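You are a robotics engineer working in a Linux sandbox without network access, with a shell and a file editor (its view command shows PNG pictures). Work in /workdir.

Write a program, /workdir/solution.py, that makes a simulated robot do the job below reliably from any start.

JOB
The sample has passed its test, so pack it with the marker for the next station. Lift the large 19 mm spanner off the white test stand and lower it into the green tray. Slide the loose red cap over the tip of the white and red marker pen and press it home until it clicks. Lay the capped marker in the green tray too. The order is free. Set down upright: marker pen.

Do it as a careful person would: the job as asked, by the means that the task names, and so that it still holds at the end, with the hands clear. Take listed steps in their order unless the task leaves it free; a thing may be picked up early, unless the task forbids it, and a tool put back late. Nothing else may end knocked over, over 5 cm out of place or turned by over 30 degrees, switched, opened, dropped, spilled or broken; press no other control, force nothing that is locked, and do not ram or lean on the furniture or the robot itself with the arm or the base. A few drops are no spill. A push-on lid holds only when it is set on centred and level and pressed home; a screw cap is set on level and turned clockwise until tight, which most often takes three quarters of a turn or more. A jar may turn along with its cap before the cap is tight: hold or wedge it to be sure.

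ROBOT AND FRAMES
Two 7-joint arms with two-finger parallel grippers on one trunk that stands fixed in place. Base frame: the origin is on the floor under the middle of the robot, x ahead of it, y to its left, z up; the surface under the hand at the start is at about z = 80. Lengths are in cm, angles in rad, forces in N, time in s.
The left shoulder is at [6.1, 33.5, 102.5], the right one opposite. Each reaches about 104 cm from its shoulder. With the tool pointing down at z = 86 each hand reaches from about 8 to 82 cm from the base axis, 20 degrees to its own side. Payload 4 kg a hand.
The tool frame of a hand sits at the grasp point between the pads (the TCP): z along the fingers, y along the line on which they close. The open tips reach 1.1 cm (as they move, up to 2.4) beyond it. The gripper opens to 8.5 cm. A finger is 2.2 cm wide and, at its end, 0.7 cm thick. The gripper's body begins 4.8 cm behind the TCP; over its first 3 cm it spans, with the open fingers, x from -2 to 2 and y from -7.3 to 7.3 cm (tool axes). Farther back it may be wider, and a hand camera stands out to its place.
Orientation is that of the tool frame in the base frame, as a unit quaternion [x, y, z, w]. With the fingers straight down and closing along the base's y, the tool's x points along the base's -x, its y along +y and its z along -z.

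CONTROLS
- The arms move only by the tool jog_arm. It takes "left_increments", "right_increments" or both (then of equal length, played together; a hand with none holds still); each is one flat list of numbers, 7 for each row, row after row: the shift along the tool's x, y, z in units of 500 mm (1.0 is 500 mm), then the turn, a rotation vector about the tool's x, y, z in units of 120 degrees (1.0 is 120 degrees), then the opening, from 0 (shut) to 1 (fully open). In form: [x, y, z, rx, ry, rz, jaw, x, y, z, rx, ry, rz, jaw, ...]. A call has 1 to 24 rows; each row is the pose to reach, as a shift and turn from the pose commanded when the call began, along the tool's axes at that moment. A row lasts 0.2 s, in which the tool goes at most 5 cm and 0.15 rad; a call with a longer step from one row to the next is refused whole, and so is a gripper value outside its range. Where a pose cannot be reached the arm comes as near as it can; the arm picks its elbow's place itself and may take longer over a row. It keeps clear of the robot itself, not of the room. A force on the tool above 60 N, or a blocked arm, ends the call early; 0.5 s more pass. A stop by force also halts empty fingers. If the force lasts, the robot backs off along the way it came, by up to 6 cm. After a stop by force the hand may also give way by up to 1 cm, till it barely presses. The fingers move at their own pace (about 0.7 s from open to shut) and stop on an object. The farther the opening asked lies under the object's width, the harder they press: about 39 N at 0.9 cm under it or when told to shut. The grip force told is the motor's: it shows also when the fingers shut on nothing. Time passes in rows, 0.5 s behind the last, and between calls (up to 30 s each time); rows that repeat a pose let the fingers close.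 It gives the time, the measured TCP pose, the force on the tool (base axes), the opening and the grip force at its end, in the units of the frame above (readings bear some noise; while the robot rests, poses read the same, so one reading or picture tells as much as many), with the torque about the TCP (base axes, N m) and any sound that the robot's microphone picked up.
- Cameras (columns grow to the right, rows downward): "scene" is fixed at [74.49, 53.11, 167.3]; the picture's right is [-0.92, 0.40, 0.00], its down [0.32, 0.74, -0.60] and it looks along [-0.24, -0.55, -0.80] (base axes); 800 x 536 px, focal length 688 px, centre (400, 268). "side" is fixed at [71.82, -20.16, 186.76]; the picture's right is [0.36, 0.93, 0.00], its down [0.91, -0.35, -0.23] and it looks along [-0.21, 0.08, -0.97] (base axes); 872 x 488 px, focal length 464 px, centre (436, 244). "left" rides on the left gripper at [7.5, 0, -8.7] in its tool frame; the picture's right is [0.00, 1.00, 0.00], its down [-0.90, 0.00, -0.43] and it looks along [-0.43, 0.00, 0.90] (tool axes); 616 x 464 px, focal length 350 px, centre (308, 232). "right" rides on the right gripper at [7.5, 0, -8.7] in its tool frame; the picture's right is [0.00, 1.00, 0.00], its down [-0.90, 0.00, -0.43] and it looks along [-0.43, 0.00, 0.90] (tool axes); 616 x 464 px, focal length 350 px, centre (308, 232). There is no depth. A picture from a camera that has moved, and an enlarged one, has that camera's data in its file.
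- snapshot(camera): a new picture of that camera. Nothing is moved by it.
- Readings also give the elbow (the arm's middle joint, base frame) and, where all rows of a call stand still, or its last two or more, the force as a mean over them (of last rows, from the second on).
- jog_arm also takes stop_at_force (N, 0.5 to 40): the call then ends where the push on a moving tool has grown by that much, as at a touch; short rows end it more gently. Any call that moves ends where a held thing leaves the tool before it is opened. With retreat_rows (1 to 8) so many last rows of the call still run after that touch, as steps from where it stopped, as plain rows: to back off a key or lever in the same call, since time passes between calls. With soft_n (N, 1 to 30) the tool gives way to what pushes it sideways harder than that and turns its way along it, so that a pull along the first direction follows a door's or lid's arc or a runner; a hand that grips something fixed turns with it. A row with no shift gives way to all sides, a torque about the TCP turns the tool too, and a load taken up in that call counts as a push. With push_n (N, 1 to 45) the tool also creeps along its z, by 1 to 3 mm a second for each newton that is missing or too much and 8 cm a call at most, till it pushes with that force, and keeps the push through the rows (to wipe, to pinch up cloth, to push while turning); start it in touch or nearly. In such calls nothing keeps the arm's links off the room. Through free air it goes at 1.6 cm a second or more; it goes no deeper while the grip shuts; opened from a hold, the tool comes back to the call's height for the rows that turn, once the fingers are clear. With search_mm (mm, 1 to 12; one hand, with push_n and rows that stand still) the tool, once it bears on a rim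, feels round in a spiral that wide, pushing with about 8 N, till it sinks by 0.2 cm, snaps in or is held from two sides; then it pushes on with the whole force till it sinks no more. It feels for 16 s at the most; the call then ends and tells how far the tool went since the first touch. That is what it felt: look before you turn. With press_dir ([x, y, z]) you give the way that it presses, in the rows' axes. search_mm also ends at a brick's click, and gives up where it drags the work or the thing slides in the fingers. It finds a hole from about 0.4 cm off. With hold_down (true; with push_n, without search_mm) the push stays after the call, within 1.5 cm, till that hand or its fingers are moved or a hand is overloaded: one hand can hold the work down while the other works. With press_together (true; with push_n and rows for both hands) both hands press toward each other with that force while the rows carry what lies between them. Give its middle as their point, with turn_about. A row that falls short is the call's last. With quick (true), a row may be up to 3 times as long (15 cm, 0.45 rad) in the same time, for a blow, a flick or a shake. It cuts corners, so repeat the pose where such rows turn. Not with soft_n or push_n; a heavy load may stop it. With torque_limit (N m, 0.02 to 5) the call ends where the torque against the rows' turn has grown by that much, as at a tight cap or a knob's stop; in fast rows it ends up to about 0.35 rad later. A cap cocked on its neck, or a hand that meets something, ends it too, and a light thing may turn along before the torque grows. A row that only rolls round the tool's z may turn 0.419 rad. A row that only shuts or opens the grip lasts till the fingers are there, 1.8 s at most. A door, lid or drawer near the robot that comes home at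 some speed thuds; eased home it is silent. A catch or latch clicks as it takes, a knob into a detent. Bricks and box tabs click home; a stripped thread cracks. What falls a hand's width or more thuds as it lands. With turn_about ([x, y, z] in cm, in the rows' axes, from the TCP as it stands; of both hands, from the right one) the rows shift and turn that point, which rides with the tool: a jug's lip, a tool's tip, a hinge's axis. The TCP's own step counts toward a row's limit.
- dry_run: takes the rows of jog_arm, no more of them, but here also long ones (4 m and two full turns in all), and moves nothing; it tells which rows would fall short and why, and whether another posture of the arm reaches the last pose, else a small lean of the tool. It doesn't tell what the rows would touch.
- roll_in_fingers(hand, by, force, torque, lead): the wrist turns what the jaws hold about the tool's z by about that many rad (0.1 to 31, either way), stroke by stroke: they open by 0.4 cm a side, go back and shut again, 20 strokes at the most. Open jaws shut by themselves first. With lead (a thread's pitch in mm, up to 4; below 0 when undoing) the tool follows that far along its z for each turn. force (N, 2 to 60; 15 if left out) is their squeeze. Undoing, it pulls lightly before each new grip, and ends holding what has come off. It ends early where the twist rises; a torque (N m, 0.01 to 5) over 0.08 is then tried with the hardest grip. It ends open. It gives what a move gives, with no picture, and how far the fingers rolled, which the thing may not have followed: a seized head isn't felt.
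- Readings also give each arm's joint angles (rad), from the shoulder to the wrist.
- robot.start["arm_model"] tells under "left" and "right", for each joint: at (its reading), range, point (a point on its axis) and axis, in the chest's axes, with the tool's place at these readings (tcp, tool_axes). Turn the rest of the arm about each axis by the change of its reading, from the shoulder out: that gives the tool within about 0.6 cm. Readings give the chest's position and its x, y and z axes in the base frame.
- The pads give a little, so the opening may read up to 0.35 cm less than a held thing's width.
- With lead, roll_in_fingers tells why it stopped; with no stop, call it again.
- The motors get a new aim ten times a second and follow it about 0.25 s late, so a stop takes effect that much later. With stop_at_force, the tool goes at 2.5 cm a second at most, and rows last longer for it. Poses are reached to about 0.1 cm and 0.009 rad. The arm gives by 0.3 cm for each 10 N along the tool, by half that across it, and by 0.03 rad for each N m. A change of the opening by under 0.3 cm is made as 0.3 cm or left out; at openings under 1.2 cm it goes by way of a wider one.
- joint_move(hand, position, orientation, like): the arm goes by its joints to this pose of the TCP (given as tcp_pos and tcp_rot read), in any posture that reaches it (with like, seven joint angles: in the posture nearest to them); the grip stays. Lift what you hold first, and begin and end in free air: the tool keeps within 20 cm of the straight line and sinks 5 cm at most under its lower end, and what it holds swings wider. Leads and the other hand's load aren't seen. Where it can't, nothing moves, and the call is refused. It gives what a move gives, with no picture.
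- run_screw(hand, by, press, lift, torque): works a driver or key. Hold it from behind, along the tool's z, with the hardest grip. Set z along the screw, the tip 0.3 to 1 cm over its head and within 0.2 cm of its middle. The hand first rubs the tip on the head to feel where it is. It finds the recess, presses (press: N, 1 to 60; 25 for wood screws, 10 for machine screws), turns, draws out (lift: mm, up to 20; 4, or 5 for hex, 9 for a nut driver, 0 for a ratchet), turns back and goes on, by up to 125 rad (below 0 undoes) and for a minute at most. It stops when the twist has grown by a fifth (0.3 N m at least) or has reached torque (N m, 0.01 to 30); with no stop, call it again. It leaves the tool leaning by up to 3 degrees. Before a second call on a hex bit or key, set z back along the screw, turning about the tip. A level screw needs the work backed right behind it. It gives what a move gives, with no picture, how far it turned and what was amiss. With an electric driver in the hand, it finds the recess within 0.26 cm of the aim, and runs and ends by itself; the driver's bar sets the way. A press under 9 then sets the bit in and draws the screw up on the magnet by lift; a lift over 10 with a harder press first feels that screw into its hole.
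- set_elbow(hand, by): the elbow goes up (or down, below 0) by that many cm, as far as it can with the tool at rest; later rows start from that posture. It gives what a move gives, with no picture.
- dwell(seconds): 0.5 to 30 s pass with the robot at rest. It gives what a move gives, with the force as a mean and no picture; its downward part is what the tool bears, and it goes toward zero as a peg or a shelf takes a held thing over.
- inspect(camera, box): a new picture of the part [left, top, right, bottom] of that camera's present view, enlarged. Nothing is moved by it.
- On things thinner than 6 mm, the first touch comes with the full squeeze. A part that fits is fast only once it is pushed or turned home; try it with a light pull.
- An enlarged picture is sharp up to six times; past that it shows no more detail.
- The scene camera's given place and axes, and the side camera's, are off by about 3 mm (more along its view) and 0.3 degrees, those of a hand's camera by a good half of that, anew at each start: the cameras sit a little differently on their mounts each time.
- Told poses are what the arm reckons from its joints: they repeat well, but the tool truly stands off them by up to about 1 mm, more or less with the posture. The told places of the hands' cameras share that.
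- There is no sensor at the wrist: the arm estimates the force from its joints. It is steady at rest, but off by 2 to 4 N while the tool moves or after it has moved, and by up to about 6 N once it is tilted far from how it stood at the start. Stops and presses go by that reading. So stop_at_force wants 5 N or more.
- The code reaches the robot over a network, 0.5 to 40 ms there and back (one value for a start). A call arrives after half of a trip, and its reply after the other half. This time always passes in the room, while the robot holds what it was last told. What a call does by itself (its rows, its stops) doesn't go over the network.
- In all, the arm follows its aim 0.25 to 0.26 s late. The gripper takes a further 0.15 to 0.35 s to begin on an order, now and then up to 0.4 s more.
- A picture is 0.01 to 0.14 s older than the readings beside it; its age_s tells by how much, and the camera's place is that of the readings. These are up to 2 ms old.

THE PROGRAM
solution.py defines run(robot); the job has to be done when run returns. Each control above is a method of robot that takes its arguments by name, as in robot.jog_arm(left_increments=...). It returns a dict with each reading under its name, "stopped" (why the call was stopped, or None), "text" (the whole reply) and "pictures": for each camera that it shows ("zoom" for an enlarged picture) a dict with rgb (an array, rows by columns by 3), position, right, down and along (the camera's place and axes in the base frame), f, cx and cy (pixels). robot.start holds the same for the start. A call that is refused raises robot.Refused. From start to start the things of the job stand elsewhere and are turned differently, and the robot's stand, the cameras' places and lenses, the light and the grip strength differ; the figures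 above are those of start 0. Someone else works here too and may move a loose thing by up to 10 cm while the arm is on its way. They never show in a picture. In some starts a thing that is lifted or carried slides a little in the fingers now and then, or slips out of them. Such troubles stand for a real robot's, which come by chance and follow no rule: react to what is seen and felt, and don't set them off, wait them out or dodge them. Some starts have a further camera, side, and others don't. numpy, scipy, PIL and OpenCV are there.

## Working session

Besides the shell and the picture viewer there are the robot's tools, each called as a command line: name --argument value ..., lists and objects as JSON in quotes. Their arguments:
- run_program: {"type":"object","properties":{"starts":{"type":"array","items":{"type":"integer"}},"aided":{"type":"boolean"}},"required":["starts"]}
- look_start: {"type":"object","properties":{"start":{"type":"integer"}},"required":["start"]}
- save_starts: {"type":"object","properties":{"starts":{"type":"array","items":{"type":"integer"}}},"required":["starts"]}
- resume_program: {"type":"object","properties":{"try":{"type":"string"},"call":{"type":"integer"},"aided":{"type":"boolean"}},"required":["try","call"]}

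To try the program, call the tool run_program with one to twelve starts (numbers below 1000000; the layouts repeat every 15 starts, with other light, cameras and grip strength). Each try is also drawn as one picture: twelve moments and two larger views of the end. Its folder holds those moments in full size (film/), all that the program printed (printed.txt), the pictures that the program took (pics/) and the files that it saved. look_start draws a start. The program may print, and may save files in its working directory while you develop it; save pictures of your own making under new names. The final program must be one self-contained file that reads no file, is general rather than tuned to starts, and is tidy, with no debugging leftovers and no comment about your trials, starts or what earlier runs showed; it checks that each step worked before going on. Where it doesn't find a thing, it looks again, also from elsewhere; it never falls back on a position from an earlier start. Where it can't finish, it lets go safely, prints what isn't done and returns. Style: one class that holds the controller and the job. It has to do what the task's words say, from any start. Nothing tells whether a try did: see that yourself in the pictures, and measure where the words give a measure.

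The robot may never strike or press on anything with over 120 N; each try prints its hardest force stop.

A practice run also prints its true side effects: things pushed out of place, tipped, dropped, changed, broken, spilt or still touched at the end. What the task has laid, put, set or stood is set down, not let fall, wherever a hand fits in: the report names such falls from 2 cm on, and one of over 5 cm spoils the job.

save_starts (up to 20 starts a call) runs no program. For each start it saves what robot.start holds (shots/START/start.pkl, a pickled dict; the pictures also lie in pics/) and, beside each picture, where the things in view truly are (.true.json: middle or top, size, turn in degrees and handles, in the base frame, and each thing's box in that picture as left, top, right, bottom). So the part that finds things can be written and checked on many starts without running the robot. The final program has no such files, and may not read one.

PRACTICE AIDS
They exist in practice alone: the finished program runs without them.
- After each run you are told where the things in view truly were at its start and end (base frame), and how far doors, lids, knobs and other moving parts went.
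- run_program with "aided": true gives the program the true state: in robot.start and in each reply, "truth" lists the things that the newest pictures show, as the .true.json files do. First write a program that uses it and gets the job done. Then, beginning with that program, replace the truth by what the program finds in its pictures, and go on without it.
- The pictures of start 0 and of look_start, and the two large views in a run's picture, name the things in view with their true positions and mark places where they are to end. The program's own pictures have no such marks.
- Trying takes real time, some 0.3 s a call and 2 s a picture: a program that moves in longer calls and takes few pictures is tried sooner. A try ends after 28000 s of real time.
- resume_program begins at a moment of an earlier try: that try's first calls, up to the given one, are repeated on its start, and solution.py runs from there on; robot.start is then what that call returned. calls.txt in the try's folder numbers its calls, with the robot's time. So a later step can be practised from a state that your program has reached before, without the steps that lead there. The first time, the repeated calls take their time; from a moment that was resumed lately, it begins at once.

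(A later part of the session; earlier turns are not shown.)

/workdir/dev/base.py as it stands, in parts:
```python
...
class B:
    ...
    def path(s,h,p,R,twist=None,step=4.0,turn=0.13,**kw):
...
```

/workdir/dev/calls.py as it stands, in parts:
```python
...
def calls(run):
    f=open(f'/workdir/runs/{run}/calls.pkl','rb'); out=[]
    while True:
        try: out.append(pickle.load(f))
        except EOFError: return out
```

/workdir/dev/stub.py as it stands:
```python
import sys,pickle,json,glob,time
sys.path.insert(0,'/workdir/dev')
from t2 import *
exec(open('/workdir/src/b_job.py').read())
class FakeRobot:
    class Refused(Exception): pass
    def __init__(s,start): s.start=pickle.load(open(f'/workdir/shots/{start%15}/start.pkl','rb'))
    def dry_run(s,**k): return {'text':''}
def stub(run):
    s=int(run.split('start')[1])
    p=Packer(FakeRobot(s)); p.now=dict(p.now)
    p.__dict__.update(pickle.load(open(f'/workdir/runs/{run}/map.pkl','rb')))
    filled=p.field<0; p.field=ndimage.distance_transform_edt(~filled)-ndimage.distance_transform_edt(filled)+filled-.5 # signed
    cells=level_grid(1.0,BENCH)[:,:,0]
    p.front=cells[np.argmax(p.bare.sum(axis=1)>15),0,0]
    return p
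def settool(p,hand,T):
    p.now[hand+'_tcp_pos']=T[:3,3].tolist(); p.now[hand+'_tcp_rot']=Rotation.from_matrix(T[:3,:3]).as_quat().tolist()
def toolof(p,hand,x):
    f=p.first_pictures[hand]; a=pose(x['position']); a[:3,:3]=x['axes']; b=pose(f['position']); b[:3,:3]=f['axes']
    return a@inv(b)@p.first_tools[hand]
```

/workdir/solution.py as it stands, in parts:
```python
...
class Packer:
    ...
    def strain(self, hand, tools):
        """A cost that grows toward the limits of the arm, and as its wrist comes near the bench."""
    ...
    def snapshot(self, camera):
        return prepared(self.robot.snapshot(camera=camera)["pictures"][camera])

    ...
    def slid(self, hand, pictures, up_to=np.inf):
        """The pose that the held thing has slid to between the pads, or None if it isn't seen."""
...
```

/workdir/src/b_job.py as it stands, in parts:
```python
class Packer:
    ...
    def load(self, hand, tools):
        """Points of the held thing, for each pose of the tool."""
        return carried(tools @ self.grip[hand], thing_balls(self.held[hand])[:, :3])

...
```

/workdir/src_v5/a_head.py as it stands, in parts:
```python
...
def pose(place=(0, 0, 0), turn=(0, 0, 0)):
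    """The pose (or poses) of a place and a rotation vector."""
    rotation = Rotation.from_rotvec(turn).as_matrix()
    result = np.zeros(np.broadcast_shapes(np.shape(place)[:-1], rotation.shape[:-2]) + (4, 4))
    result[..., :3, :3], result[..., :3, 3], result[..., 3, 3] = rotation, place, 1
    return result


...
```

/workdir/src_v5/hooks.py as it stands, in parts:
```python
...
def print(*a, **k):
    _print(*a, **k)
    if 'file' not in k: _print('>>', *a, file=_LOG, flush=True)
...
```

run_program --starts '[317,320,323,325,321]' --aided true

```text
start 317: the program ran to its end; ended at 246 s after 156 calls; force stops 0; side effects: none; picture: runs/042_start317/film.png
truly, at the start (base frame, cm): spanner middle [78.2, -27.9, 85.6], turned -82.0 degrees; pass tray top [55.9, 22.0, 80.4], turned -10.0 degrees; marker pen middle [61.9, -6.9, 80.9], turned -90.0 degrees; pass tray middle [55.9, 22.0, 83.0], turned -10.0 degrees; marker cap middle [55.9, -17.0, 82.2], turned -90.0 degrees; bottle cap middle [65.2, -33.0, 88.8], turned -123.0 degrees; bottle cap middle [64.7, -38.0, 88.8], turned -98.0 degrees; stop key middle [73.7, 5.0, 87.9], slid to -0.0 (shut 0.0, open 0.2); list key middle [73.5, 1.3, 87.9], slid to -0.0 (shut 0.0, open 0.2); save key middle [73.4, 5.0, 85.7], slid to -0.0 (shut 0.0, open 0.2); nickel electrolyte bottle middle [65.2, -33.0, 84.7], turned -123.0 degrees; start key middle [73.3, 3.1, 85.7], slid to -0.0 (shut 0.0, open 0.2); mode key middle [73.3, 1.3, 85.7], slid to -0.0 (shut 0.0, open 0.2); end point knob middle [72.5, -1.8, 86.3], turned to 0.0 degrees (shut -60.0, open 60.0); left tilt foot middle [73.4, 15.5, 81.9], turned to -0.0 degrees (shut 0.0, open 95.0); chrome electrolyte bottle middle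 [64.7, -38.0, 84.7], turned -98.0 degrees
truly, at the end (base frame, cm): spanner middle [55.9, 22.6, 80.9], turned -43.0 degrees; pass tray top [55.9, 22.0, 80.4], turned -10.0 degrees; marker pen middle [66.7, 26.5, 86.3], turned -102.0 degrees; bottle cap middle [64.7, -38.0, 88.8], turned -98.0 degrees; bottle cap middle [65.2, -33.0, 88.8], turned -123.0 degrees; marker cap middle [66.6, 26.4, 91.4], turned -54.0 degrees; chrome electrolyte bottle middle [64.7, -38.0, 84.7], turned -98.0 degrees; nickel electrolyte bottle middle [65.2, -33.0, 84.7], turned -123.0 degrees; water beaker middle [64.0, -43.3, 83.1], turned -138.0 degrees; test cell middle [81.3, -30.4, 97.1], slid to -0.2 (shut -0.2, open 0.4); waste beaker middle [63.5, -49.6, 83.1], turned -140.0 degrees; pass tray middle [55.9, 22.0, 83.0], turned -10.0 degrees; test head middle [87.0, -28.6, 101.9], slid to 9.0 (shut 0.0, open 10.0); rubber pad middle [77.6, -28.8, 84.5], turned -90.0 degrees; left tilt foot middle [73.4, 15.5, 81.9], turned to -0.0 degrees (shut 0.0, open 95.0); test stand middle [84.2, -24.7, 94.4], turned -90.0 degrees
truly, parts that move: stop key slides from 0 (shut) to 2 (open) mm: -0 at the start, -0 to -0 on the way, -0 at the end; list key slides from 0 (shut) to 2 (open) mm: -0 at the start, -0 to -0 on the way, -0 at the end; save key slides from 0 (shut) to 2 (open) mm: -0 at the start, -0 to -0 on the way, -0 at the end; start key slides from 0 (shut) to 2 (open) mm: -0 at the start, -0 to -0 on the way, -0 at the end; mode key slides from 0 (shut) to 2 (open) mm: -0 at the start, -0 to -0 on the way, -0 at the end; end point knob turns from -60 (shut) to 60 (open) degrees: 0 at the start, 0 to 0 on the way, 0 at the end; left tilt foot turns from 0 (shut) to 95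 (open) degrees: -0 at the start, -0 to -0 on the way, -0 at the end; balance knob turns from -120 (shut) to 120 (open) degrees: 0 at the start, 0 to 0 on the way, 0 at the end
Setback: the cap slipped out of the left hand.
Done.
calls 156 pictures 39 time 246.4

start 320: the program ran to its end; ended at 307 s after 208 calls; force stops 0; side effects: none; picture: runs/042_start320/film.png
truly, at the start (base frame, cm): spanner middle [78.2, -22.9, 85.6], turned -82.0 degrees; pass tray top [60.7, 17.7, 80.4], turned 91.0 degrees; marker pen middle [61.9, -1.9, 80.9], turned -90.0 degrees; pass tray middle [60.7, 17.7, 83.0], turned 91.0 degrees; anvil middle [57.8, -75.0, 112.9], slid to -0.0 (shut -3.0, open 3.5); handwheel middle [57.4, -75.0, 100.9], turned to -0.0 degrees (shut -1350.0, open 1560.0); stop key middle [73.7, 10.0, 87.9], slid to -0.0 (shut 0.0, open 0.2); list key middle [73.5, 6.3, 87.9], slid to -0.0 (shut 0.0, open 0.2); save key middle [73.4, 10.0, 85.7], slid to -0.0 (shut 0.0, open 0.2); start key middle [73.3, 8.1, 85.7], slid to -0.0 (shut 0.0, open 0.2); end point knob middle [72.5, 3.1, 86.3], turned to 0.0 degrees (shut -60.0, open 60.0); mode key middle [73.3, 6.3, 85.7], slid to -0.0 (shut 0.0, open 0.2); marker cap middle [55.9, -12.0, 82.2], turned -90.0 degrees; reset button middle [72.4, -0.7, 86.0], slid to -0.0 (shut 0.0, open 0.2); left tilt foot middle [73.4, 20.5, 81.9], turned to -0.0 degrees (shut 0.0, open 95.0); balance knob middle [72.4, -3.3, 86.5], turned to 0.0 degrees (shut -120.0, open 120.0)
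truly, at the end (base frame, cm): spanner middle [60.5, 18.1, 80.9], turned -58.0 degrees; pass tray top [60.7, 17.6, 80.4], turned 91.0 degrees; marker pen middle [66.9, 27.5, 86.3], turned 84.0 degrees; bottle cap middle [64.7, -33.0, 88.8], turned -98.0 degrees; marker cap middle [67.0, 27.6, 91.4], turned 130.0 degrees; bottle cap middle [65.2, -28.0, 88.8], turned -123.0 degrees; chrome electrolyte bottle middle [64.7, -33.0, 84.7], turned -98.0 degrees; water beaker middle [64.0, -38.4, 83.1], turned -138.0 degrees; waste beaker middle [63.5, -44.6, 83.1], turned -140.0 degrees; nickel electrolyte bottle middle [65.2, -28.0, 84.7], turned -123.0 degrees; test cell middle [81.3, -25.4, 97.1], slid to -0.2 (shut -0.2, open 0.4); test head middle [87.0, -23.7, 101.9], slid to 9.0 (shut 0.0, open 10.0); pass tray middle [60.7, 17.6, 83.0], turned 91.0 degrees; rubber pad middle [77.5, -23.8, 84.5], turned -90.0 degrees; anvil middle [57.8, -75.0, 112.9], slid to -0.0 (shut -3.0, open 3.5); left tilt foot middle [73.4, 20.5, 81.9], turned to -0.0 degrees (shut 0.0, open 95.0)
truly, parts that move: anvil slides from -30 (shut) to 35 (open) mm: -0 at the start, -0 to -0 on the way, -0 at the end; handwheel turns from -1350 (shut) to 1560 (open) degrees: -0 at the start, -0 to -0 on the way, -0 at the end; stop key slides from 0 (shut) to 2 (open) mm: -0 at the start, -0 to -0 on the way, -0 at the end; list key slides from 0 (shut) to 2 (open) mm: -0 at the start, -0 to -0 on the way, -0 at the end; save key slides from 0 (shut) to 2 (open) mm: -0 at the start, -0 to -0 on the way, -0 at the end; start key slides from 0 (shut) to 2 (open) mm: -0 at the start, -0 to -0 on the way, -0 at the end; end point knob turns from -60 (shut) to 60 (open) degrees: 0 at the start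, 0 to 0 on the way, 0 at the end; mode key slides from 0 (shut) to 2 (open) mm: -0 at the start, -0 to -0 on the way, -0 at the end
Setback: the cap slipped out of the left hand.
Done.
calls 208 pictures 46 time 307.3

start 323: the program ran to its end; ended at 269 s after 173 calls; force stops 0; side effects: none; picture: runs/042_start323/film.png
truly, at the start (base frame, cm): spanner middle [73.2, -27.9, 85.6], turned -82.0 degrees; pass tray top [51.6, 24.6, 80.4], turned -99.0 degrees; marker pen middle [56.9, -6.9, 80.9], turned -90.0 degrees; handwheel middle [52.4, -80.0, 100.9], turned to -0.0 degrees (shut -1350.0, open 1560.0); pass tray middle [51.6, 24.6, 83.0], turned -99.0 degrees; stop key middle [68.7, 5.0, 87.9], slid to -0.0 (shut 0.0, open 0.2); list key middle [68.5, 1.3, 87.9], slid to -0.0 (shut 0.0, open 0.2); save key middle [68.4, 5.0, 85.7], slid to -0.0 (shut 0.0, open 0.2); start key middle [68.3, 3.1, 85.7], slid to -0.0 (shut 0.0, open 0.2); mode key middle [68.3, 1.3, 85.7], slid to -0.0 (shut 0.0, open 0.2); end point knob middle [67.5, -1.9, 86.3], turned to 0.0 degrees (shut -60.0, open 60.0); waste beaker middle [58.5, -49.6, 83.1], turned -140.0 degrees; left tilt foot middle [68.4, 15.5, 81.9], turned to -0.0 degrees (shut 0.0, open 95.0); balance knob middle [67.4, -8.3, 86.5], turned to 0.0 degrees (shut -120.0, open 120.0); marker cap middle [50.9, -17.0, 82.2], turned -90.0 degrees; water beaker middle [59.0, -43.4, 83.1], turned -138.0 degrees
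truly, at the end (base frame, cm): spanner middle [51.9, 25.2, 80.9], turned -131.0 degrees; pass tray top [51.6, 24.6, 80.4], turned -99.0 degrees; marker pen middle [46.7, 35.1, 86.3], turned 27.0 degrees; bottle cap middle [59.7, -38.0, 88.8], turned -98.0 degrees; marker cap middle [46.6, 35.1, 91.4], turned -58.0 degrees; bottle cap middle [60.2, -33.0, 88.8], turned -123.0 degrees; test cell middle [76.3, -30.4, 97.1], slid to -0.2 (shut -0.2, open 0.4); chrome electrolyte bottle middle [59.7, -38.0, 84.7], turned -98.0 degrees; nickel electrolyte bottle middle [60.2, -33.0, 84.7], turned -123.0 degrees; water beaker middle [59.0, -43.4, 83.1], turned -138.0 degrees; test head middle [82.0, -28.7, 101.9], slid to 9.0 (shut 0.0, open 10.0); waste beaker middle [58.5, -49.6, 83.1], turned -140.0 degrees; rubber pad middle [72.5, -28.8, 84.5], turned -90.0 degrees; pass tray middle [51.6, 24.6, 83.0], turned -99.0 degrees; pipette plunger middle [71.0, 55.8, 81.5], slid to -0.0 (shut 0.0, open 1.5); test stand middle [79.1, -24.7, 94.4], turned -90.0 degrees
truly, parts that move: handwheel turns from -1350 (shut) to 1560 (open) degrees: -0 at the start, -0 to -0 on the way, -0 at the end; stop key slides from 0 (shut) to 2 (open) mm: -0 at the start, -0 to -0 on the way, -0 at the end; list key slides from 0 (shut) to 2 (open) mm: -0 at the start, -0 to -0 on the way, -0 at the end; save key slides from 0 (shut) to 2 (open) mm: -0 at the start, -0 to -0 on the way, -0 at the end; start key slides from 0 (shut) to 2 (open) mm: -0 at the start, -0 to -0 on the way, -0 at the end; mode key slides from 0 (shut) to 2 (open) mm: -0 at the start, -0 to -0 on the way, -0 at the end; end point knob turns from -60 (shut) to 60 (open) degrees: 0 at the start, 0 to 0 on the way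, 0 at the end; left tilt foot turns from 0 (shut) to 95 (open) degrees: -0 at the start, -0 to -0 on the way, -0 at the end
Setback: the cap slipped out of the left hand.
Done.
calls 173 pictures 41 time 269.0

start 325: the program ran to its end; ended at 276 s after 179 calls; force stops 0; side effects: none; picture: runs/042_start325/film.png
truly, at the start (base frame, cm): spanner middle [73.2, -27.9, 85.6], turned -82.0 degrees; pass tray top [52.2, 16.6, 80.4], turned 76.0 degrees; marker pen middle [56.9, -6.9, 80.9], turned -90.0 degrees; bottle cap middle [60.2, -33.0, 88.8], turned -123.0 degrees; bottle cap middle [59.7, -38.0, 88.8], turned -98.0 degrees; marker cap middle [50.9, -17.0, 82.2], turned -90.0 degrees; nickel electrolyte bottle middle [60.2, -33.0, 84.7], turned -123.0 degrees; chrome electrolyte bottle middle [59.7, -38.0, 84.7], turned -98.0 degrees; pass tray middle [52.2, 16.6, 83.0], turned 76.0 degrees; test cell middle [76.3, -30.4, 97.1], slid to -0.2 (shut -0.2, open 0.4); water beaker middle [59.0, -43.4, 83.1], turned -138.0 degrees; rubber pad middle [72.5, -28.8, 84.5], turned -90.0 degrees; waste beaker middle [58.5, -49.6, 83.1], turned -140.0 degrees; stop key middle [68.7, 5.0, 87.9], slid to -0.0 (shut 0.0, open 0.2); balance knob middle [67.4, -8.3, 86.5], turned to 0.0 degrees (shut -120.0, open 120.0); test head middle [82.0, -28.7, 101.9], slid to 9.0 (shut 0.0, open 10.0)
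truly, at the end (base frame, cm): spanner middle [52.4, 16.6, 80.9], turned -136.0 degrees; pass tray top [52.2, 16.6, 80.4], turned 76.0 degrees; marker pen middle [48.3, 27.4, 86.3], turned -124.0 degrees; bottle cap middle [59.7, -38.0, 88.8], turned -98.0 degrees; bottle cap middle [60.2, -33.0, 88.8], turned -123.0 degrees; marker cap middle [48.2, 27.5, 91.4], turned -155.0 degrees; test cell middle [76.3, -30.4, 97.1], slid to -0.2 (shut -0.2, open 0.4); chrome electrolyte bottle middle [59.7, -38.0, 84.7], turned -98.0 degrees; nickel electrolyte bottle middle [60.2, -33.0, 84.7], turned -123.0 degrees; water beaker middle [59.0, -43.4, 83.1], turned -138.0 degrees; test head middle [82.0, -28.7, 101.9], slid to 9.0 (shut 0.0, open 10.0); waste beaker middle [58.5, -49.6, 83.1], turned -140.0 degrees; rubber pad middle [72.5, -28.8, 84.5], turned -90.0 degrees; pipette plunger middle [71.0, 55.8, 81.5], slid to -0.0 (shut 0.0, open 1.5); pass tray middle [52.2, 16.6, 83.0], turned 76.0 degrees; test stand middle [79.1, -24.7, 94.4], turned -90.0 degrees
truly, parts that move: test cell slides from -2 (shut) to 4 (open) mm: -2 at the start, -2 to -2 on the way, -2 at the end; stop key slides from 0 (shut) to 2 (open) mm: -0 at the start, -0 to -0 on the way, -0 at the end; balance knob turns from -120 (shut) to 120 (open) degrees: 0 at the start, 0 to 0 on the way, 0 at the end; test head slides from 0 (shut) to 100 (open) mm: 90 at the start, 90 to 90 on the way, 90 at the end; list key slides from 0 (shut) to 2 (open) mm: -0 at the start, -0 to -0 on the way, -0 at the end; save key slides from 0 (shut) to 2 (open) mm: -0 at the start, -0 to -0 on the way, -0 at the end; start key slides from 0 (shut) to 2 (open) mm: -0 at the start, -0 to -0 on the way, -0 at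 the end; mode key slides from 0 (shut) to 2 (open) mm: -0 at the start, -0 to -0 on the way, -0 at the end
Setback: the cap slipped out of the left hand.
Done.
calls 179 pictures 41 time 276.3

start 321: the program ran to its end; ended at 643 s after 521 calls; force stops 0; side effects: marker/cap tipped; pass tray was pushed out of place; marker is still touched; marker/cap is still touched; pass tray is still touched; picture: runs/042_start321/film.png
truly, at the start (base frame, cm): spanner middle [83.2, -27.9, 85.6], turned -82.0 degrees; pass tray top [61.3, 13.9, 80.4], turned 68.0 degrees; marker pen middle [66.9, -6.9, 80.9], turned -90.0 degrees; pass tray middle [61.3, 13.9, 83.0], turned 68.0 degrees; marker cap middle [60.9, -17.0, 82.2], turned -90.0 degrees; bottle cap middle [70.2, -33.0, 88.8], turned -123.0 degrees; bottle cap middle [69.7, -38.0, 88.8], turned -98.0 degrees; stop key middle [78.7, 5.0, 87.9], slid to -0.0 (shut 0.0, open 0.2); nickel electrolyte bottle middle [70.2, -33.0, 84.7], turned -123.0 degrees; save key middle [78.4, 5.0, 85.7], slid to -0.0 (shut 0.0, open 0.2); list key middle [78.5, 1.3, 87.9], slid to -0.0 (shut 0.0, open 0.2); start key middle [78.3, 3.1, 85.7], slid to -0.0 (shut 0.0, open 0.2)
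truly, at the end (base frame, cm): spanner middle [58.3, 17.7, 82.0], turned -126.0 degrees; pass tray top [64.2, 13.0, 84.5], turned 52.0 degrees; marker pen middle [60.9, -7.6, 86.3], turned -25.0 degrees; marker cap middle [64.0, 0.7, 89.3], turned 142.0 degrees; pass tray middle [63.4, 13.6, 86.9], turned 52.0 degrees; end point knob middle [77.5, -1.9, 86.3], turned to 0.0 degrees (shut -60.0, open 60.0); balance knob middle [77.4, -8.3, 86.5], turned to 0.0 degrees (shut -120.0, open 120.0); right tilt foot middle [77.7, -9.3, 81.9], turned to -0.0 degrees (shut 0.0, open 95.0); left tilt foot middle [78.4, 15.5, 81.9], turned to -0.0 degrees (shut 0.0, open 95.0); crocodile clip middle [84.9, -14.6, 84.2], turned -158.0 degrees; clip lever middle [85.9, -15.3, 84.2], turned to -0.0 degrees (shut 0.0, open 26.0); bottle cap middle [70.2, -33.0, 88.8], turned -123.0 degrees; nickel electrolyte bottle middle [70.2, -33.0, 84.7], turned -123.0 degrees; thickness meter middle [90.2, 2.8, 84.9], turned -92.0 degrees; rubber pad middle [82.5, -28.8, 84.5], turned -90.0 degrees; bottle cap middle [69.7, -38.0, 88.8], turned -98.0 degrees
truly, parts that move: stop key slides from 0 (shut) to 2 (open) mm: -0 at the start, -0 to -0 on the way, -0 at the end; save key slides from 0 (shut) to 2 (open) mm: -0 at the start, -0 to -0 on the way, -0 at the end; list key slides from 0 (shut) to 2 (open) mm: -0 at the start, -0 to -0 on the way, -0 at the end; start key slides from 0 (shut) to 2 (open) mm: -0 at the start, -0 to -0 on the way, -0 at the end; mode key slides from 0 (shut) to 2 (open) mm: -0 at the start, -0 to -0 on the way, -0 at the end; end point knob turns from -60 (shut) to 60 (open) degrees: 0 at the start, 0 to 0 on the way, 0 at the end; left tilt foot turns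 from 0 (shut) to 95 (open) degrees: -0 at the start, -0 to -0 on the way, -0 at the end; balance knob turns from -120 (shut) to 120 (open) degrees: 0 at the start, 0 to 0 on the way, 0 at the end
Setback: the cap slipped out of the left hand.
Setback: the cap isn't where it was.
Setback: the cap isn't where it was.
Setback: the cap isn't where it was.
Setback: the cap isn't where it was.
Setback: the cap isn't where it was.
Setback: the fingers met something on their way to the cap.
Setback: the fingers met something on their way to the cap.
Setback: the fingers met something on their way to the cap.
Setback: the fingers met something on their way to the cap.
Setback: the fingers met something on their way to the cap.
Setback: the fingers met something on their way to the cap.
Setback: the cap isn't where it was.
Setback: the left hand didn't get hold of the cap.
Setback: the cap met something on its way down.
Setback: the left arm didn't get there (stopped in row 1 (left hand): the held thing left the tool; the commanded pose is now the measured one).
tion.py", line 1433, in work
    self.attempt(step)
    ~~~~~~~~~~~~^^^^^^
  File "solution.py", line 1407, in attempt
    step(*arguments)
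    ~~~~^^^^^^^^^^^^
  File "solution.py", line 1372, in pack_pen
    self.cap_marker()
    ~~~~~~~~~~~~~~~^^
  File "solution.py", line 1488, in wrapped
    result = plain(self, *a, **k)
  File "solution.py", line 1326, in cap_marker
    self.make_way("left", marker[:3, 3] - 8 * Y)
    ~~~~~~~~~~~~~^^^^^^^^^^^^^^^^^^^^^^^^^^^^^^^
  File "solution.py", line 726, in make_way
    self.approach(hand, tools, tools, up / 6 + abs(ahead - 12) / 8 + abs(aside - 23) / 8)
    ~~~~~~~~~~~~~^^^^^^^^^^^^^^^^^^^^^^^^^^^^^^^^^^^^^^^^^^^^^^^^^^^^^^^^^^^^^^^^^^^^^^^^
  File "solution.py", line 711, in approach
    path = self.route(hand, standoffs[index], [tools[index]])
  File "solution.py", line 659, in route
    if "short" not in self.robot.dry_run(**self.rows(hand, [*path[picks], *onward]))["text"]:
                      ~~~~~~~~~~~~~~~~~~^^^^^^^^^^^^^^^^^^^^^^^^^^^^^^^^^^^^^^^^^^^^
  File "solution.py", line 1470, in call
    if s.n > 520: raise SystemError('too many calls')
                  ^^^^^^^^^^^^^^^^^^^^^^^^^^^^^^^^^^^
SystemError: too many calls

calls 521 pictures 153 time 640.9
```

```bash
cd /workdir; cp dev/final_c.py solution.py; grep -v "dry\b" runs/042_start321/log.txt | sed 's/ cpu [0-9.]*//; s/\[[-0-9., ]*\] n/n/' | cut -c1-190 | sed -n 8,62p
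```

```text
#21 43s search cap (60.93 -16.98 82.20 h0.0 e90.0) n1 true ([60.9, -17.0, 82.2], -90.0, 0, 21)
#21 43s close_in left cap tool (60.93 -16.61 84.13 h90.0 e-20.0) z [ 0.   -0.34 -0.94] in thing [1.93 0.38 0.  ] crowd 0.00
   #23 jog left ['stop_at_force'] [60.95, -16.59, 84.18] F [0.7, -1.0, -0.8] w 4.05 
#25 49s seize left cap (60.93 -16.98 82.20 h0.0 e90.0) z [-0.   -0.34 -0.94] F [0.9, -1.1, -0.8] w 2.04
#26 50s pick left cap True grip (0.35 0.00 1.91 h180.0 e-70.0) w 2.04
   INJECT drop cap (61.44 0.24 90.10 h-47.7 e89.8)
   #29 jog left [] [61.47, 0.58, 92.02] F [0.7, -0.6, 0.5] w 3.84 heard: thud
>> Setback: the cap slipped out of the left hand.
#39 68s search cap (62.14 3.62 81.30 h-112.7 e0.0) n3 true ([61.8, 3.7, 81.2], 158.0, 90, 39)
#42 70s search cap NOT SEEN n1 true ([61.8, 3.7, 81.2], 158.0, 90, 42)
>> Setback: the cap isn't where it was.
#52 85s search cap (62.11 3.62 81.30 h-112.6 e0.0) n3 true ([61.8, 3.7, 81.2], 158.0, 90, 52)
#55 88s search cap NOT SEEN n1 true ([61.8, 3.7, 81.2], 158.0, 90, 55)
>> Setback: the cap isn't where it was.
#65 98s search cap (62.11 3.61 81.30 h-112.6 e0.0) n3 true ([61.8, 3.7, 81.2], 158.0, 90, 65)
#68 101s search cap NOT SEEN n1 true ([61.8, 3.7, 81.2], 158.0, 90, 68)
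>> Setback: the cap isn't where it was.
#78 114s search cap (62.09 3.62 81.30 h67.2 e0.0) n3 true ([61.8, 3.7, 81.2], 158.0, 90, 78)
#81 117s search cap NOT SEEN n1 true ([61.8, 3.7, 81.2], 158.0, 90, 81)
>> Setback: the cap isn't where it was.
#91 128s search cap (62.12 3.63 81.30 h-112.5 e0.0) n3 true ([61.8, 3.7, 81.2], 158.0, 90, 91)
#94 131s search cap NOT SEEN n1 true ([61.8, 3.7, 81.2], 158.0, 90, 94)
>> Setback: the cap isn't where it was.
#95 133s pick left spanner False 
#100 142s search spanner (82.93 -28.15 85.65 h-82.1 e0.0) n1 true ([83.2, -27.9, 85.6], -82.0, 0, 100)
#102 144s search spanner (82.91 -28.12 85.65 h-82.2 e0.0) n1 true ([83.2, -27.9, 85.6], -82.0, 0, 102)
#102 144s close_in right spanner tool (81.99 -23.98 86.90 h95.0 e-9.6) z [ 0.29 -0.14 -0.95] in thing [-4.23 -0.36  1.25] crowd 0.43
   #104 jog right ['stop_at_force'] [81.95, -23.97, 86.88] F [-2.3, -0.5, 0.5] w 3.12 
#106 150s seize right spanner (82.91 -28.12 85.65 h-82.2 e0.0) z [ 0.29 -0.13 -0.95] F [-1.9, 0.7, 0.1] w 1.65
#108 152s look_in_hand right True grip (-4.04 0.00 1.97 h180.0 e8.7) at (82.96 -28.13 88.22 h-82.2 e0.8) [] true ([83.0, -27.9, 88.0], -82.0, 0, 108)
#108 152s pick right spanner True grip (-4.04 0.00 1.97 h180.0 e8.7) w 1.65
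#108 152s put right tray=True False tray(61.36 13.87 80.00 h68.0 e0.0) marker(66.93 -7.08 80.90 h0.6 e0.0)
#112 161s look_in_hand right True grip (-4.07 0.00 1.81 h180.0 e9.4) at (53.92 -12.96 84.09 h-89.9 e-0.5) [] true ([54.1, -12.7, 83.6], -89.0, 5, 112)
   #115 jog right ['stop_at_force'] [53.74, -8.6, 84.24] F [-1.7, -0.4, -0.5] w 1.65 
   #116 jog right ['stop_at_force'] [53.77, -8.67, 82.8] F [-1.9, -0.7, 0.7] w 1.65 stopped in row 14 (right hand): touch
   #117 jog right ['stop_at_force'] [53.75, -8.67, 82.81] F [-2.0, -1.0, 0.1] w 1.65 stopped in row 5 (right hand): touch
#120 173s put right tray=False True tray(61.36 13.87 80.00 h68.0 e0.0) marker(66.93 -7.08 80.90 h0.6 e0.0) spanner(54.00 -13.00 80.50 h-90.0 e0.0)
#125 182s search spanner (54.56 -12.63 80.50 h-89.6 e0.0) n1 true ([54.4, -12.7, 80.5], -89.0, 0, 125)
#127 184s search spanner (54.56 -12.31 80.50 h-89.6 e0.0) n1 true ([54.4, -12.7, 80.5], -89.0, 0, 127)
#127 184s close_in left spanner tool (54.56 -11.81 82.45 h-89.6 e0.0) z [-0. -0. -1.] in thing [-0.5  -0.    1.95] crowd 0.00
   #129 jog left ['stop_at_force'] [54.52, -11.86, 82.38] F [1.4, -0.7, 0.8] w 4.05 
#131 190s seize left spanner (54.56 -12.31 80.50 h-89.6 e0.0) z [-0.01 -0.01 -1.  ] F [1.0, -0.8, 0.3] w 1.56
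#132 191s pick left spanner True grip (0.54 0.00 2.00 h0.0 e0.3) w 1.56
#138 202s look_in_hand left True grip (0.52 0.00 2.29 h-0.0 e6.9) at (61.20 14.09 89.16 h-79.7 e-6.7) [] true ([61.2, 14.2, 87.9], -80.0, 36, 138)
#138 202s search tray (60.98 26.76 80.00 h74.6 e0.0) n2 true ([61.4, 26.6, 83.0], 75.0, 0, 138)
#147 211s search tray (60.88 26.75 80.00 h74.9 e0.0) n3 true ([61.4, 26.6, 83.0], 75.0, 0, 147)
#153 220s look_in_hand left True grip (1.72 0.00 2.71 h-0.0 e19.2) at (61.20 25.80 89.15 h-73.3 e-12.6) [] true ([60.9, 26.8, 88.4], -74.0, 20, 153)
#153 220s search tray (61.73 35.54 80.00 h78.1 e0.0) n2 true ([61.5, 35.7, 83.0], 79.0, 0, 153)
#170 229s search tray (60.95 35.89 80.00 h79.1 e0.0) n3 true ([61.5, 35.7, 83.0], 79.0, 0, 170)
#176 238s look_in_hand left False grip (1.72 0.00 2.71 h-0.0 e19.2) at (60.95 36.11 89.44 h-68.9 e-0.1) [] true ([60.5, 37.2, 87.7], -70.0, 32, 176)
#176 238s search tray (61.01 37.23 80.00 h79.8 e0.0) n2 true ([61.5, 37.0, 83.0], 80.0, 0, 176)
   #179 jog left ['stop_at_force'] [60.04, 38.44, 84.38] F [0.7, -0.9, -1.0] w 1.56 
   #180 jog left ['stop_at_force'] [60.01, 38.47, 83.64] F [0.1, -0.6, 1.2] w 1.56 stopped in row 8 (left hand): touch
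   #181 jog left ['stop_at_force'] [60.01, 38.47, 83.64] F [0.0, -0.6, 1.2] w 1.56 stopped in row 4 (left hand): touch
#186 252s search spanner (60.24 37.09 80.90 h-70.3 e0.0) n2 true ([60.5, 36.8, 80.9], -69.0, 0, 186)
```

View /workdir/runs/042_start321/film.png

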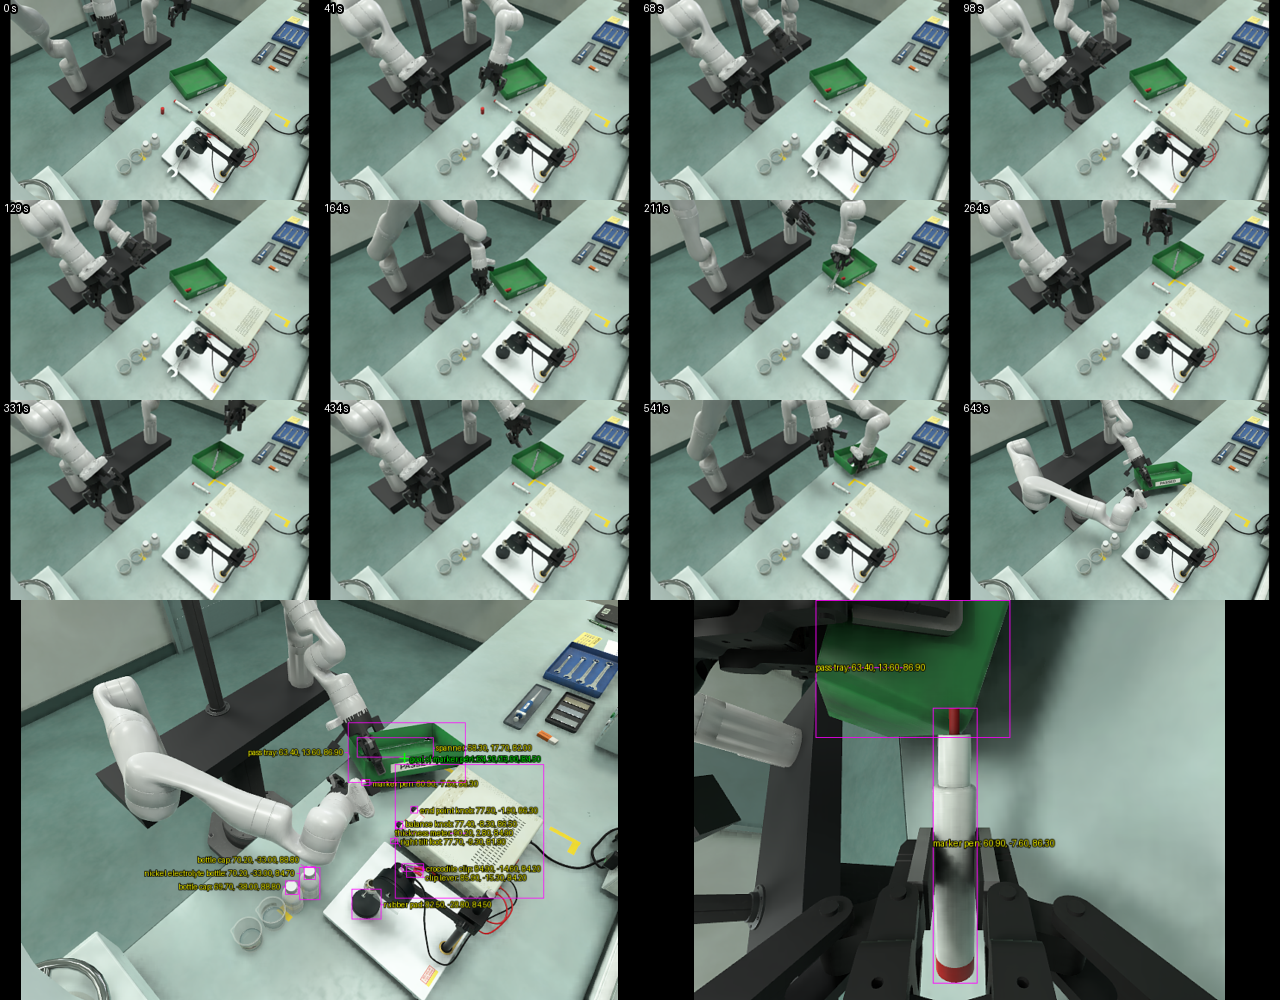

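```bash
cd /workdir; grep -v "dry\b" runs/042_start321/log.txt | sed 's/ cpu [0-9.]*//; s/\[[-0-9., ]*\] n/n/' | cut -c1-170 | sed -n '63,$p' | grep "close_in\|seize\|>>\|pick\|find_mouth\|touch\|put" | head -40; cat dev/calls.py; python3 - <<'E'
import sys,pickle,numpy as np
sys.path.insert(0,'/workdir'); from solution import *
f=open('/workdir/runs/042_start321/calls.pkl','rb'); T=None
while True:
    n,name,kw,r=pickle.load(f)
    if n>137: break
    if name!='jog_arm': continue
    if n>=132 and 'left_increments' in kw:
        rows=np.reshape(kw['left_increments'],(-1,7)); P=T@pose(rows[:,:3]*50,rows[:,3:6]*np.radians(120))
        print(n,r['time_s'],r['left_contact_force'],r['left_wrist_torque'],[tuple(p[:3,3].round().astype(int).tolist()) for p in P[::2]])
    T=pose(r['left_tcp_pos'],Rotation.from_quat(r['left_tcp_rot']).as_rotvec())
E
```

```text
#186 252s put left tray=True True marker(66.93 -7.08 80.90 h0.6 e0.0) tray(60.95 35.89 80.00 h79.1 e0.0) spanner(60.24 37.09 80.90 h-70.3 e0.0)
#216 290s find_mouth (67.64 26.25 81.30 h79.5 e0.0) true ([67.3, 26.3, 81.2], 169.0, 90, 216)
#221 296s close_in left cap tool (67.26 27.41 83.39 h-105.9 e14.4) z [ 0.21 -0.31 -0.93] in thing [1.18 0.6  2.09] crowd 2.13
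   #223 jog left ['stop_at_force'] [67.15, 27.64, 84.24] F [0.0, -1.5, 1.9] w 2.61 stopped in row 10 (left hand): touch
>> Setback: the fingers met something on their way to the cap.
#236 315s find_mouth (68.42 26.00 81.30 h80.2 e0.0) true ([68.1, 26.1, 81.2], 170.0, 90, 236)
#241 321s close_in left cap tool (68.54 27.52 83.08 h-100.2 e30.0) z [-0.09 -0.49 -0.87] in thing [1.63 0.   1.78] crowd 1.75
   #243 jog left ['stop_at_force'] [68.64, 28.28, 84.49] F [1.0, -0.9, 2.3] w 2.61 stopped in row 8 (left hand): touch
   #244 jog left ['stop_at_force'] [68.71, 28.2, 84.44] F [0.9, -1.4, 2.6] w 2.64 stopped in row 3 (left hand): touch
>> Setback: the fingers met something on their way to the cap.
#257 340s find_mouth (67.37 26.27 81.30 h76.0 e0.0) true ([67.1, 26.3, 81.2], 165.0, 90, 257)
#262 347s close_in left cap tool (67.05 27.37 83.28 h-109.2 e-4.8) z [ 0.29 -0.02 -0.96] in thing [0.12 0.57 1.98] crowd 2.10
   #264 jog left ['stop_at_force'] [66.82, 27.39, 84.1] F [0.1, -1.6, 0.8] w 2.64 stopped in row 10 (left hand): touch
>> Setback: the fingers met something on their way to the cap.
#277 366s find_mouth (68.06 26.16 81.30 h77.0 e0.0) true ([67.7, 26.3, 81.2], 166.0, 90, 277)
#282 373s close_in left cap tool (67.94 27.65 83.09 h75.7 e-25.0) z [-0.1  -0.41 -0.91] in thing [ 1.44 -0.    1.79] crowd 1.74
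   #284 jog left ['stop_at_force'] [68.11, 28.27, 84.46] F [-0.2, 0.5, 2.1] w 2.61 stopped in row 9 (left hand): touch
   #285 jog left ['stop_at_force'] [68.16, 28.18, 84.34] F [0.9, -0.2, 2.5] w 2.64 stopped in row 4 (left hand): touch
>> Setback: the fingers met something on their way to the cap.
#298 393s find_mouth (66.76 25.97 81.30 h73.0 e0.0) true ([66.5, 26.1, 81.2], 162.0, 90, 298)
#303 400s close_in left cap tool (66.34 27.46 83.39 h68.1 e-14.4) z [ 0.17 -0.33 -0.93] in thing [1.18 0.6  2.09] crowd 1.75
   #305 jog left ['stop_at_force'] [66.3, 27.68, 84.11] F [0.9, -0.7, 2.2] w 2.61 stopped in row 9 (left hand): touch
>> Setback: the fingers met something on their way to the cap.
#318 418s find_mouth (67.39 25.79 81.30 h74.3 e0.0) true ([67.1, 25.9, 81.2], 163.0, 90, 318)
#323 425s close_in left cap None
#336 441s find_mouth (67.40 25.81 81.30 h74.1 e0.0) true ([67.1, 25.9, 81.2], 163.0, 90, 336)
#341 448s close_in left cap tool (67.89 26.88 83.13 h-106.7 e-5.0) z [-0.11  0.12 -0.99] in thing [ 0.44 -0.26  1.83] crowd 1.87
   #343 jog left ['stop_at_force'] [67.94, 26.74, 84.16] F [0.7, -0.5, 2.1] w 2.61 stopped in row 10 (left hand): touch
   #344 jog left ['stop_at_force'] [67.95, 26.74, 84.16] F [1.4, -0.1, 1.9] w 2.61 stopped in row 3 (left hand): touch
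>> Setback: the fingers met something on their way to the cap.
>> Setback: the cap isn't where it was.
#373 483s find_mouth (66.75 25.94 81.30 h73.1 e0.0) true ([66.4, 26.1, 81.2], 163.0, 90, 373)
#378 489s close_in left cap tool (67.07 27.13 83.08 h-107.3 e30.0) z [-0.15 -0.48 -0.87] in thing [1.33 0.   1.78] crowd 1.67
>> Setback: the left hand didn't get hold of the cap.
#396 516s find_mouth (66.40 25.62 81.30 h69.3 e0.0) true ([66.1, 25.7, 81.2], 158.0, 90, 396)
#401 522s close_in left cap tool (66.72 25.91 83.05 h-113.0 e0.0) z [-0.13  0.05 -0.99] in thing [ 0.3  -0.25  1.75] crowd 1.90
#405 532s seize left cap (66.37 25.73 81.30 h67.0 e0.0) z [-0.13  0.06 -0.99] F [0.8, -0.5, 0.8] w 2.13
#406 534s pick left cap True grip (0.27 0.00 1.84 h-180.0 e0.4) w 2.19
#409 538s close_in right marker None
#426 558s close_in right marker tool (66.31 10.52 82.65 h-0.5 e15.0) z [ 0.26 -0.   -0.97] in thing [-0.47 -0.    1.75] crowd 0.00
import pickle
def calls(run):
    f=open(f'/workdir/runs/{run}/calls.pkl','rb'); out=[]
    while True:
        try: out.append(pickle.load(f))
        except EOFError: return out
132 191.2 [1.6, -1.0, -2.3] [0.16, 0.39, 0.19] [(55, -12, 83), (55, -12, 84), (55, -12, 85)]
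134 198.5 [0.4, -0.8, -1.7] [0.18, 0.19, 0.27] [(55, -12, 87), (55, -12, 90), (55, -12, 93), (57, -9, 93), (59, -6, 93), (60, -3, 93), (61, 1, 93), (62, 4, 93), (62, 8, 93), (62, 11, 93), (61, 15, 93)]
```

```bash
cd /workdir
python3 - <<'E'
import sys; sys.path.insert(0,'/workdir/dev')
from calls import calls
kw=[c[2] for c in calls('042_start321') if c[0]==134][0]
open('/workdir/solution.py','w').write('''
import numpy as np
from scipy.spatial.transform import Rotation as R
ROWS=%r
def pose(p,r):
    T=np.eye(4); T[:3,3]=p; T[:3,:3]=r.as_matrix(); return T
def run(robot):
    now=robot.start
    def tool(): return pose(now['left_tcp_pos'],R.from_quat(now['left_tcp_rot']))
    def show():
        t=robot.snapshot(camera='left').get('truth')
        print(now['left_tcp_pos'],now['left_width'],[(x['centre'],x['tilt']) for x in t if x['name'] in('spanner','pass tray') and 'centre' in x])
    rows=np.reshape(ROWS,(-1,7)); P=[tool()@pose(r[:3]*50,R.from_rotvec(r[3:6]*np.radians(120))) for r in rows]
    show()
    for i in range(0,len(P),4):
        S=[np.linalg.inv(tool())@p for p in P[i:i+4]]
        now=robot.jog_arm(left_increments=[float(v) for s in S for v in(*s[:3,3]/50,*R.from_matrix(s[:3,:3]).as_rotvec()/np.radians(120),0)])
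        show()
'''%kw['left_increments'])
E
```

```text
(no output)
```

resume_program --try "042_start321" --call 132 --aided true

```text
start 321: the program ran to its end; ended at 199 s after 13 calls; force stops 0; side effects: marker/cap tipped; pass tray was pushed out of place; spanner is still touched; picture: runs/043_start321/film.png
truly, at the start (base frame, cm): spanner middle [83.2, -27.9, 85.6], turned -82.0 degrees; pass tray top [61.3, 13.9, 80.4], turned 68.0 degrees; marker pen middle [66.9, -6.9, 80.9], turned -90.0 degrees; pass tray middle [61.3, 13.9, 83.0], turned 68.0 degrees; marker cap middle [60.9, -17.0, 82.2], turned -90.0 degrees; bottle cap middle [70.2, -33.0, 88.8], turned -123.0 degrees; bottle cap middle [69.7, -38.0, 88.8], turned -98.0 degrees; stop key middle [78.7, 5.0, 87.9], slid to -0.0 (shut 0.0, open 0.2); nickel electrolyte bottle middle [70.2, -33.0, 84.7], turned -123.0 degrees; save key middle [78.4, 5.0, 85.7], slid to -0.0 (shut 0.0, open 0.2); list key middle [78.5, 1.3, 87.9], slid to -0.0 (shut 0.0, open 0.2); start key middle [78.3, 3.1, 85.7], slid to -0.0 (shut 0.0, open 0.2)
truly, at the end (base frame, cm): spanner middle [61.4, 14.1, 87.9], turned -80.0 degrees; pass tray top [61.5, 26.2, 80.4], turned 76.0 degrees; marker pen middle [67.6, 7.5, 80.9], turned 86.0 degrees; marker cap middle [63.4, 16.1, 81.2], turned 165.0 degrees; pass tray middle [61.5, 26.2, 83.0], turned 76.0 degrees; left tilt foot middle [78.4, 15.5, 81.9], turned to -0.0 degrees (shut 0.0, open 95.0); start key middle [78.3, 3.1, 85.7], slid to -0.0 (shut 0.0, open 0.2); mode key middle [78.3, 1.3, 85.7], slid to -0.0 (shut 0.0, open 0.2); bottle cap middle [69.7, -38.0, 88.8], turned -98.0 degrees; end point knob middle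 [77.5, -1.9, 86.3], turned to 0.0 degrees (shut -60.0, open 60.0); bottle cap middle [70.2, -33.0, 88.8], turned -123.0 degrees; reset button middle [77.4, -5.7, 86.0], slid to -0.0 (shut 0.0, open 0.2); chrome electrolyte bottle middle [69.7, -38.0, 84.7], turned -98.0 degrees; balance knob middle [77.4, -8.3, 86.5], turned to 0.0 degrees (shut -120.0, open 120.0); nickel electrolyte bottle middle [70.2, -33.0, 84.7], turned -123.0 degrees; water beaker middle [69.0, -43.4, 83.1], turned -138.0 degrees
truly, parts that move: stop key slides from 0 (shut) to 2 (open) mm: -0 at the start, -0 to -0 on the way, -0 at the end; save key slides from 0 (shut) to 2 (open) mm: -0 at the start, -0 to -0 on the way, -0 at the end; list key slides from 0 (shut) to 2 (open) mm: -0 at the start, -0 to -0 on the way, -0 at the end; start key slides from 0 (shut) to 2 (open) mm: -0 at the start, -0 to -0 on the way, -0 at the end; mode key slides from 0 (shut) to 2 (open) mm: -0 at the start, -0 to -0 on the way, -0 at the end; end point knob turns from -60 (shut) to 60 (open) degrees: 0 at the start, 0 to 0 on the way, 0 at the end; left tilt foot turns from 0 (shut) to 95 (open) degrees: -0 at the start, -0 to -0 on the way, -0 at the end; balance knob turns from -120 (shut) to 120 (open) degrees: 0 at the start, 0 to 0 on the way, 0 at the end
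[54.59, -11.82, 85.03] 1.56 [([54.6, -12.8, 83.0], 0), ([61.3, 13.9, 83.0], 0)]
[54.56, -11.86, 91.34] 1.56 [([54.5, -12.8, 88.9], 3), ([61.3, 13.9, 83.0], 0)]
[57.62, -7.69, 93.08] 1.56 [([57.6, -8.7, 90.6], 3), ([61.3, 13.9, 83.0], 0)]
[60.63, -1.34, 93.08] 1.56 [([60.6, -1.6, 89.3], 44), ([61.3, 13.9, 83.0], 0)]
[62.47, 6.32, 93.0] 1.56 [([62.5, 6.0, 89.3], 42), ([61.7, 17.8, 83.0], 0)]
[61.46, 12.88, 92.98] 1.56 [([61.4, 12.6, 89.2], 41), ([61.4, 24.0, 83.0], 0)]
[61.32, 14.63, 91.54] 1.56 [([61.4, 14.1, 87.9], 34), ([61.5, 26.2, 83.0], 0)]
```

```bash
cd /workdir; cp dev/final_c.py solution.py; ls runs/043_start321/pics | grep png | tr '\n' ' '; python3 - <<'E'
from PIL import Image
import glob
fs=sorted(glob.glob('/workdir/runs/043_start321/pics/*_left.png'))
fs=[fs[-5],fs[-4],fs[-1]]+sorted(glob.glob('/workdir/runs/042_start321/pics/13[89]_right.png'))[:1]
print(fs)
W=Image.new('RGB',(2*462,2*348))
for i,f in enumerate(fs): W.paste(Image.open(f).resize((462,348)),(i%2*462,i//2*348))
W.save('/workdir/dev/m.png')
E
cat dev/t13.py
```

```text
157_left.png 159_left.png 162_left.png 164_left.png 166_left.png 168_left.png 170_left.png ['/workdir/runs/043_start321/pics/162_left.png', '/workdir/runs/043_start321/pics/164_left.png', '/workdir/runs/043_start321/pics/170_left.png']
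# evaluate in-hand fitting
from stub import *
from multiprocessing import Pool
D=pickle.load(open('inhand.pkl','rb'))
def true_pose(d):
    w=d['tool']@d['grip']; best=None
    tilt=min(d['tilt'],180-d['tilt'])
    # pivot about tool y and shift to match the true centre and tilt
    P=pose(PINCH); out=[]
    for a in np.arange(-35,35,.25):
        T=d['tool']@P@turned(Y,a)@inv(P)@d['grip']; T[:3,3]=d['centre']
        e=abs(np.degrees(np.arcsin(T[2,0]))); g=inv(d['tool'])@T
        z=g[2,3]-g[0,3]*g[2,0]/g[0,0]
        out.append((abs(e-tilt)+abs(a)*.05+3*max(abs(z-1.5)-.6,0),a,T))
    return min(out,key=lambda o:o[0])[1:]
def ends(T): return carried(T,np.array([[-12,0,0],[12,0,0.]]))
def case(a):
    i,pivot,slide=a; d=D[i]
    tilt=min(d['tilt'],180-d['tilt'])
    if tilt>35 or i in (32,33,82): return None
    p=Packer.__new__(Packer); p.now={}; h=d['hand']; settool(p,h,d['tool']); p.held={h:'spanner'}; p.grip={}
    p.now[h+'_width']=1.6
    a0,T=true_pose(d); P=pose(PINCH)
    prior=d['grip'] if not(pivot or slide) else pose((slide,0,0))@P@turned(Y,pivot)@inv(P)@inv(d['tool'])@T
    p.note_grip(h,d['tool']@prior); before=abs(ends(p.held_pose(h))-ends(T))[:,2].max()
    ok=p.look_in_hand(h,[prepared(x) for x in d['pics']])
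    e=ends(p.held_pose(h))-ends(T)
    if not ok: e=e*0+(pivot!=0)*3
    return i,ok,before,abs(e[:,2]).max(),norm(e[:,:2],axis=1).max()
if __name__=='__main__':
    with Pool(4) as pool:
        for pivot,slide in eval(sys.argv[1]):
            R=[r for r in pool.map(case,[(i,pivot,slide) for i in range(len(D))]) if r]
            for label,sel in (('one',lambda d:len(d['pics'])==1),('two',lambda d:len(d['pics'])==2)):
                Q=[r for r in R if sel(D[r[0]])]; z=np.array([r[3] for r in Q]); xy=np.array([r[4] for r in Q])
                print(f'pivot {pivot} slide {slide} {label} n{len(Q)} unseen {sum(not r[1] for r in Q)} prior z med {np.median([r[2] for r in Q]):.2f} | end z err med {np.median(z):.2f} p90 {np.percentile(z,90):.2f} >2: {(z>2).sum()} xy med {np.median(xy):.2f} p90 {np.percentile(xy,90):.2f}',[(r[0],round(float(r[3]),1)) for r in Q if r[3]>2][:7])
```

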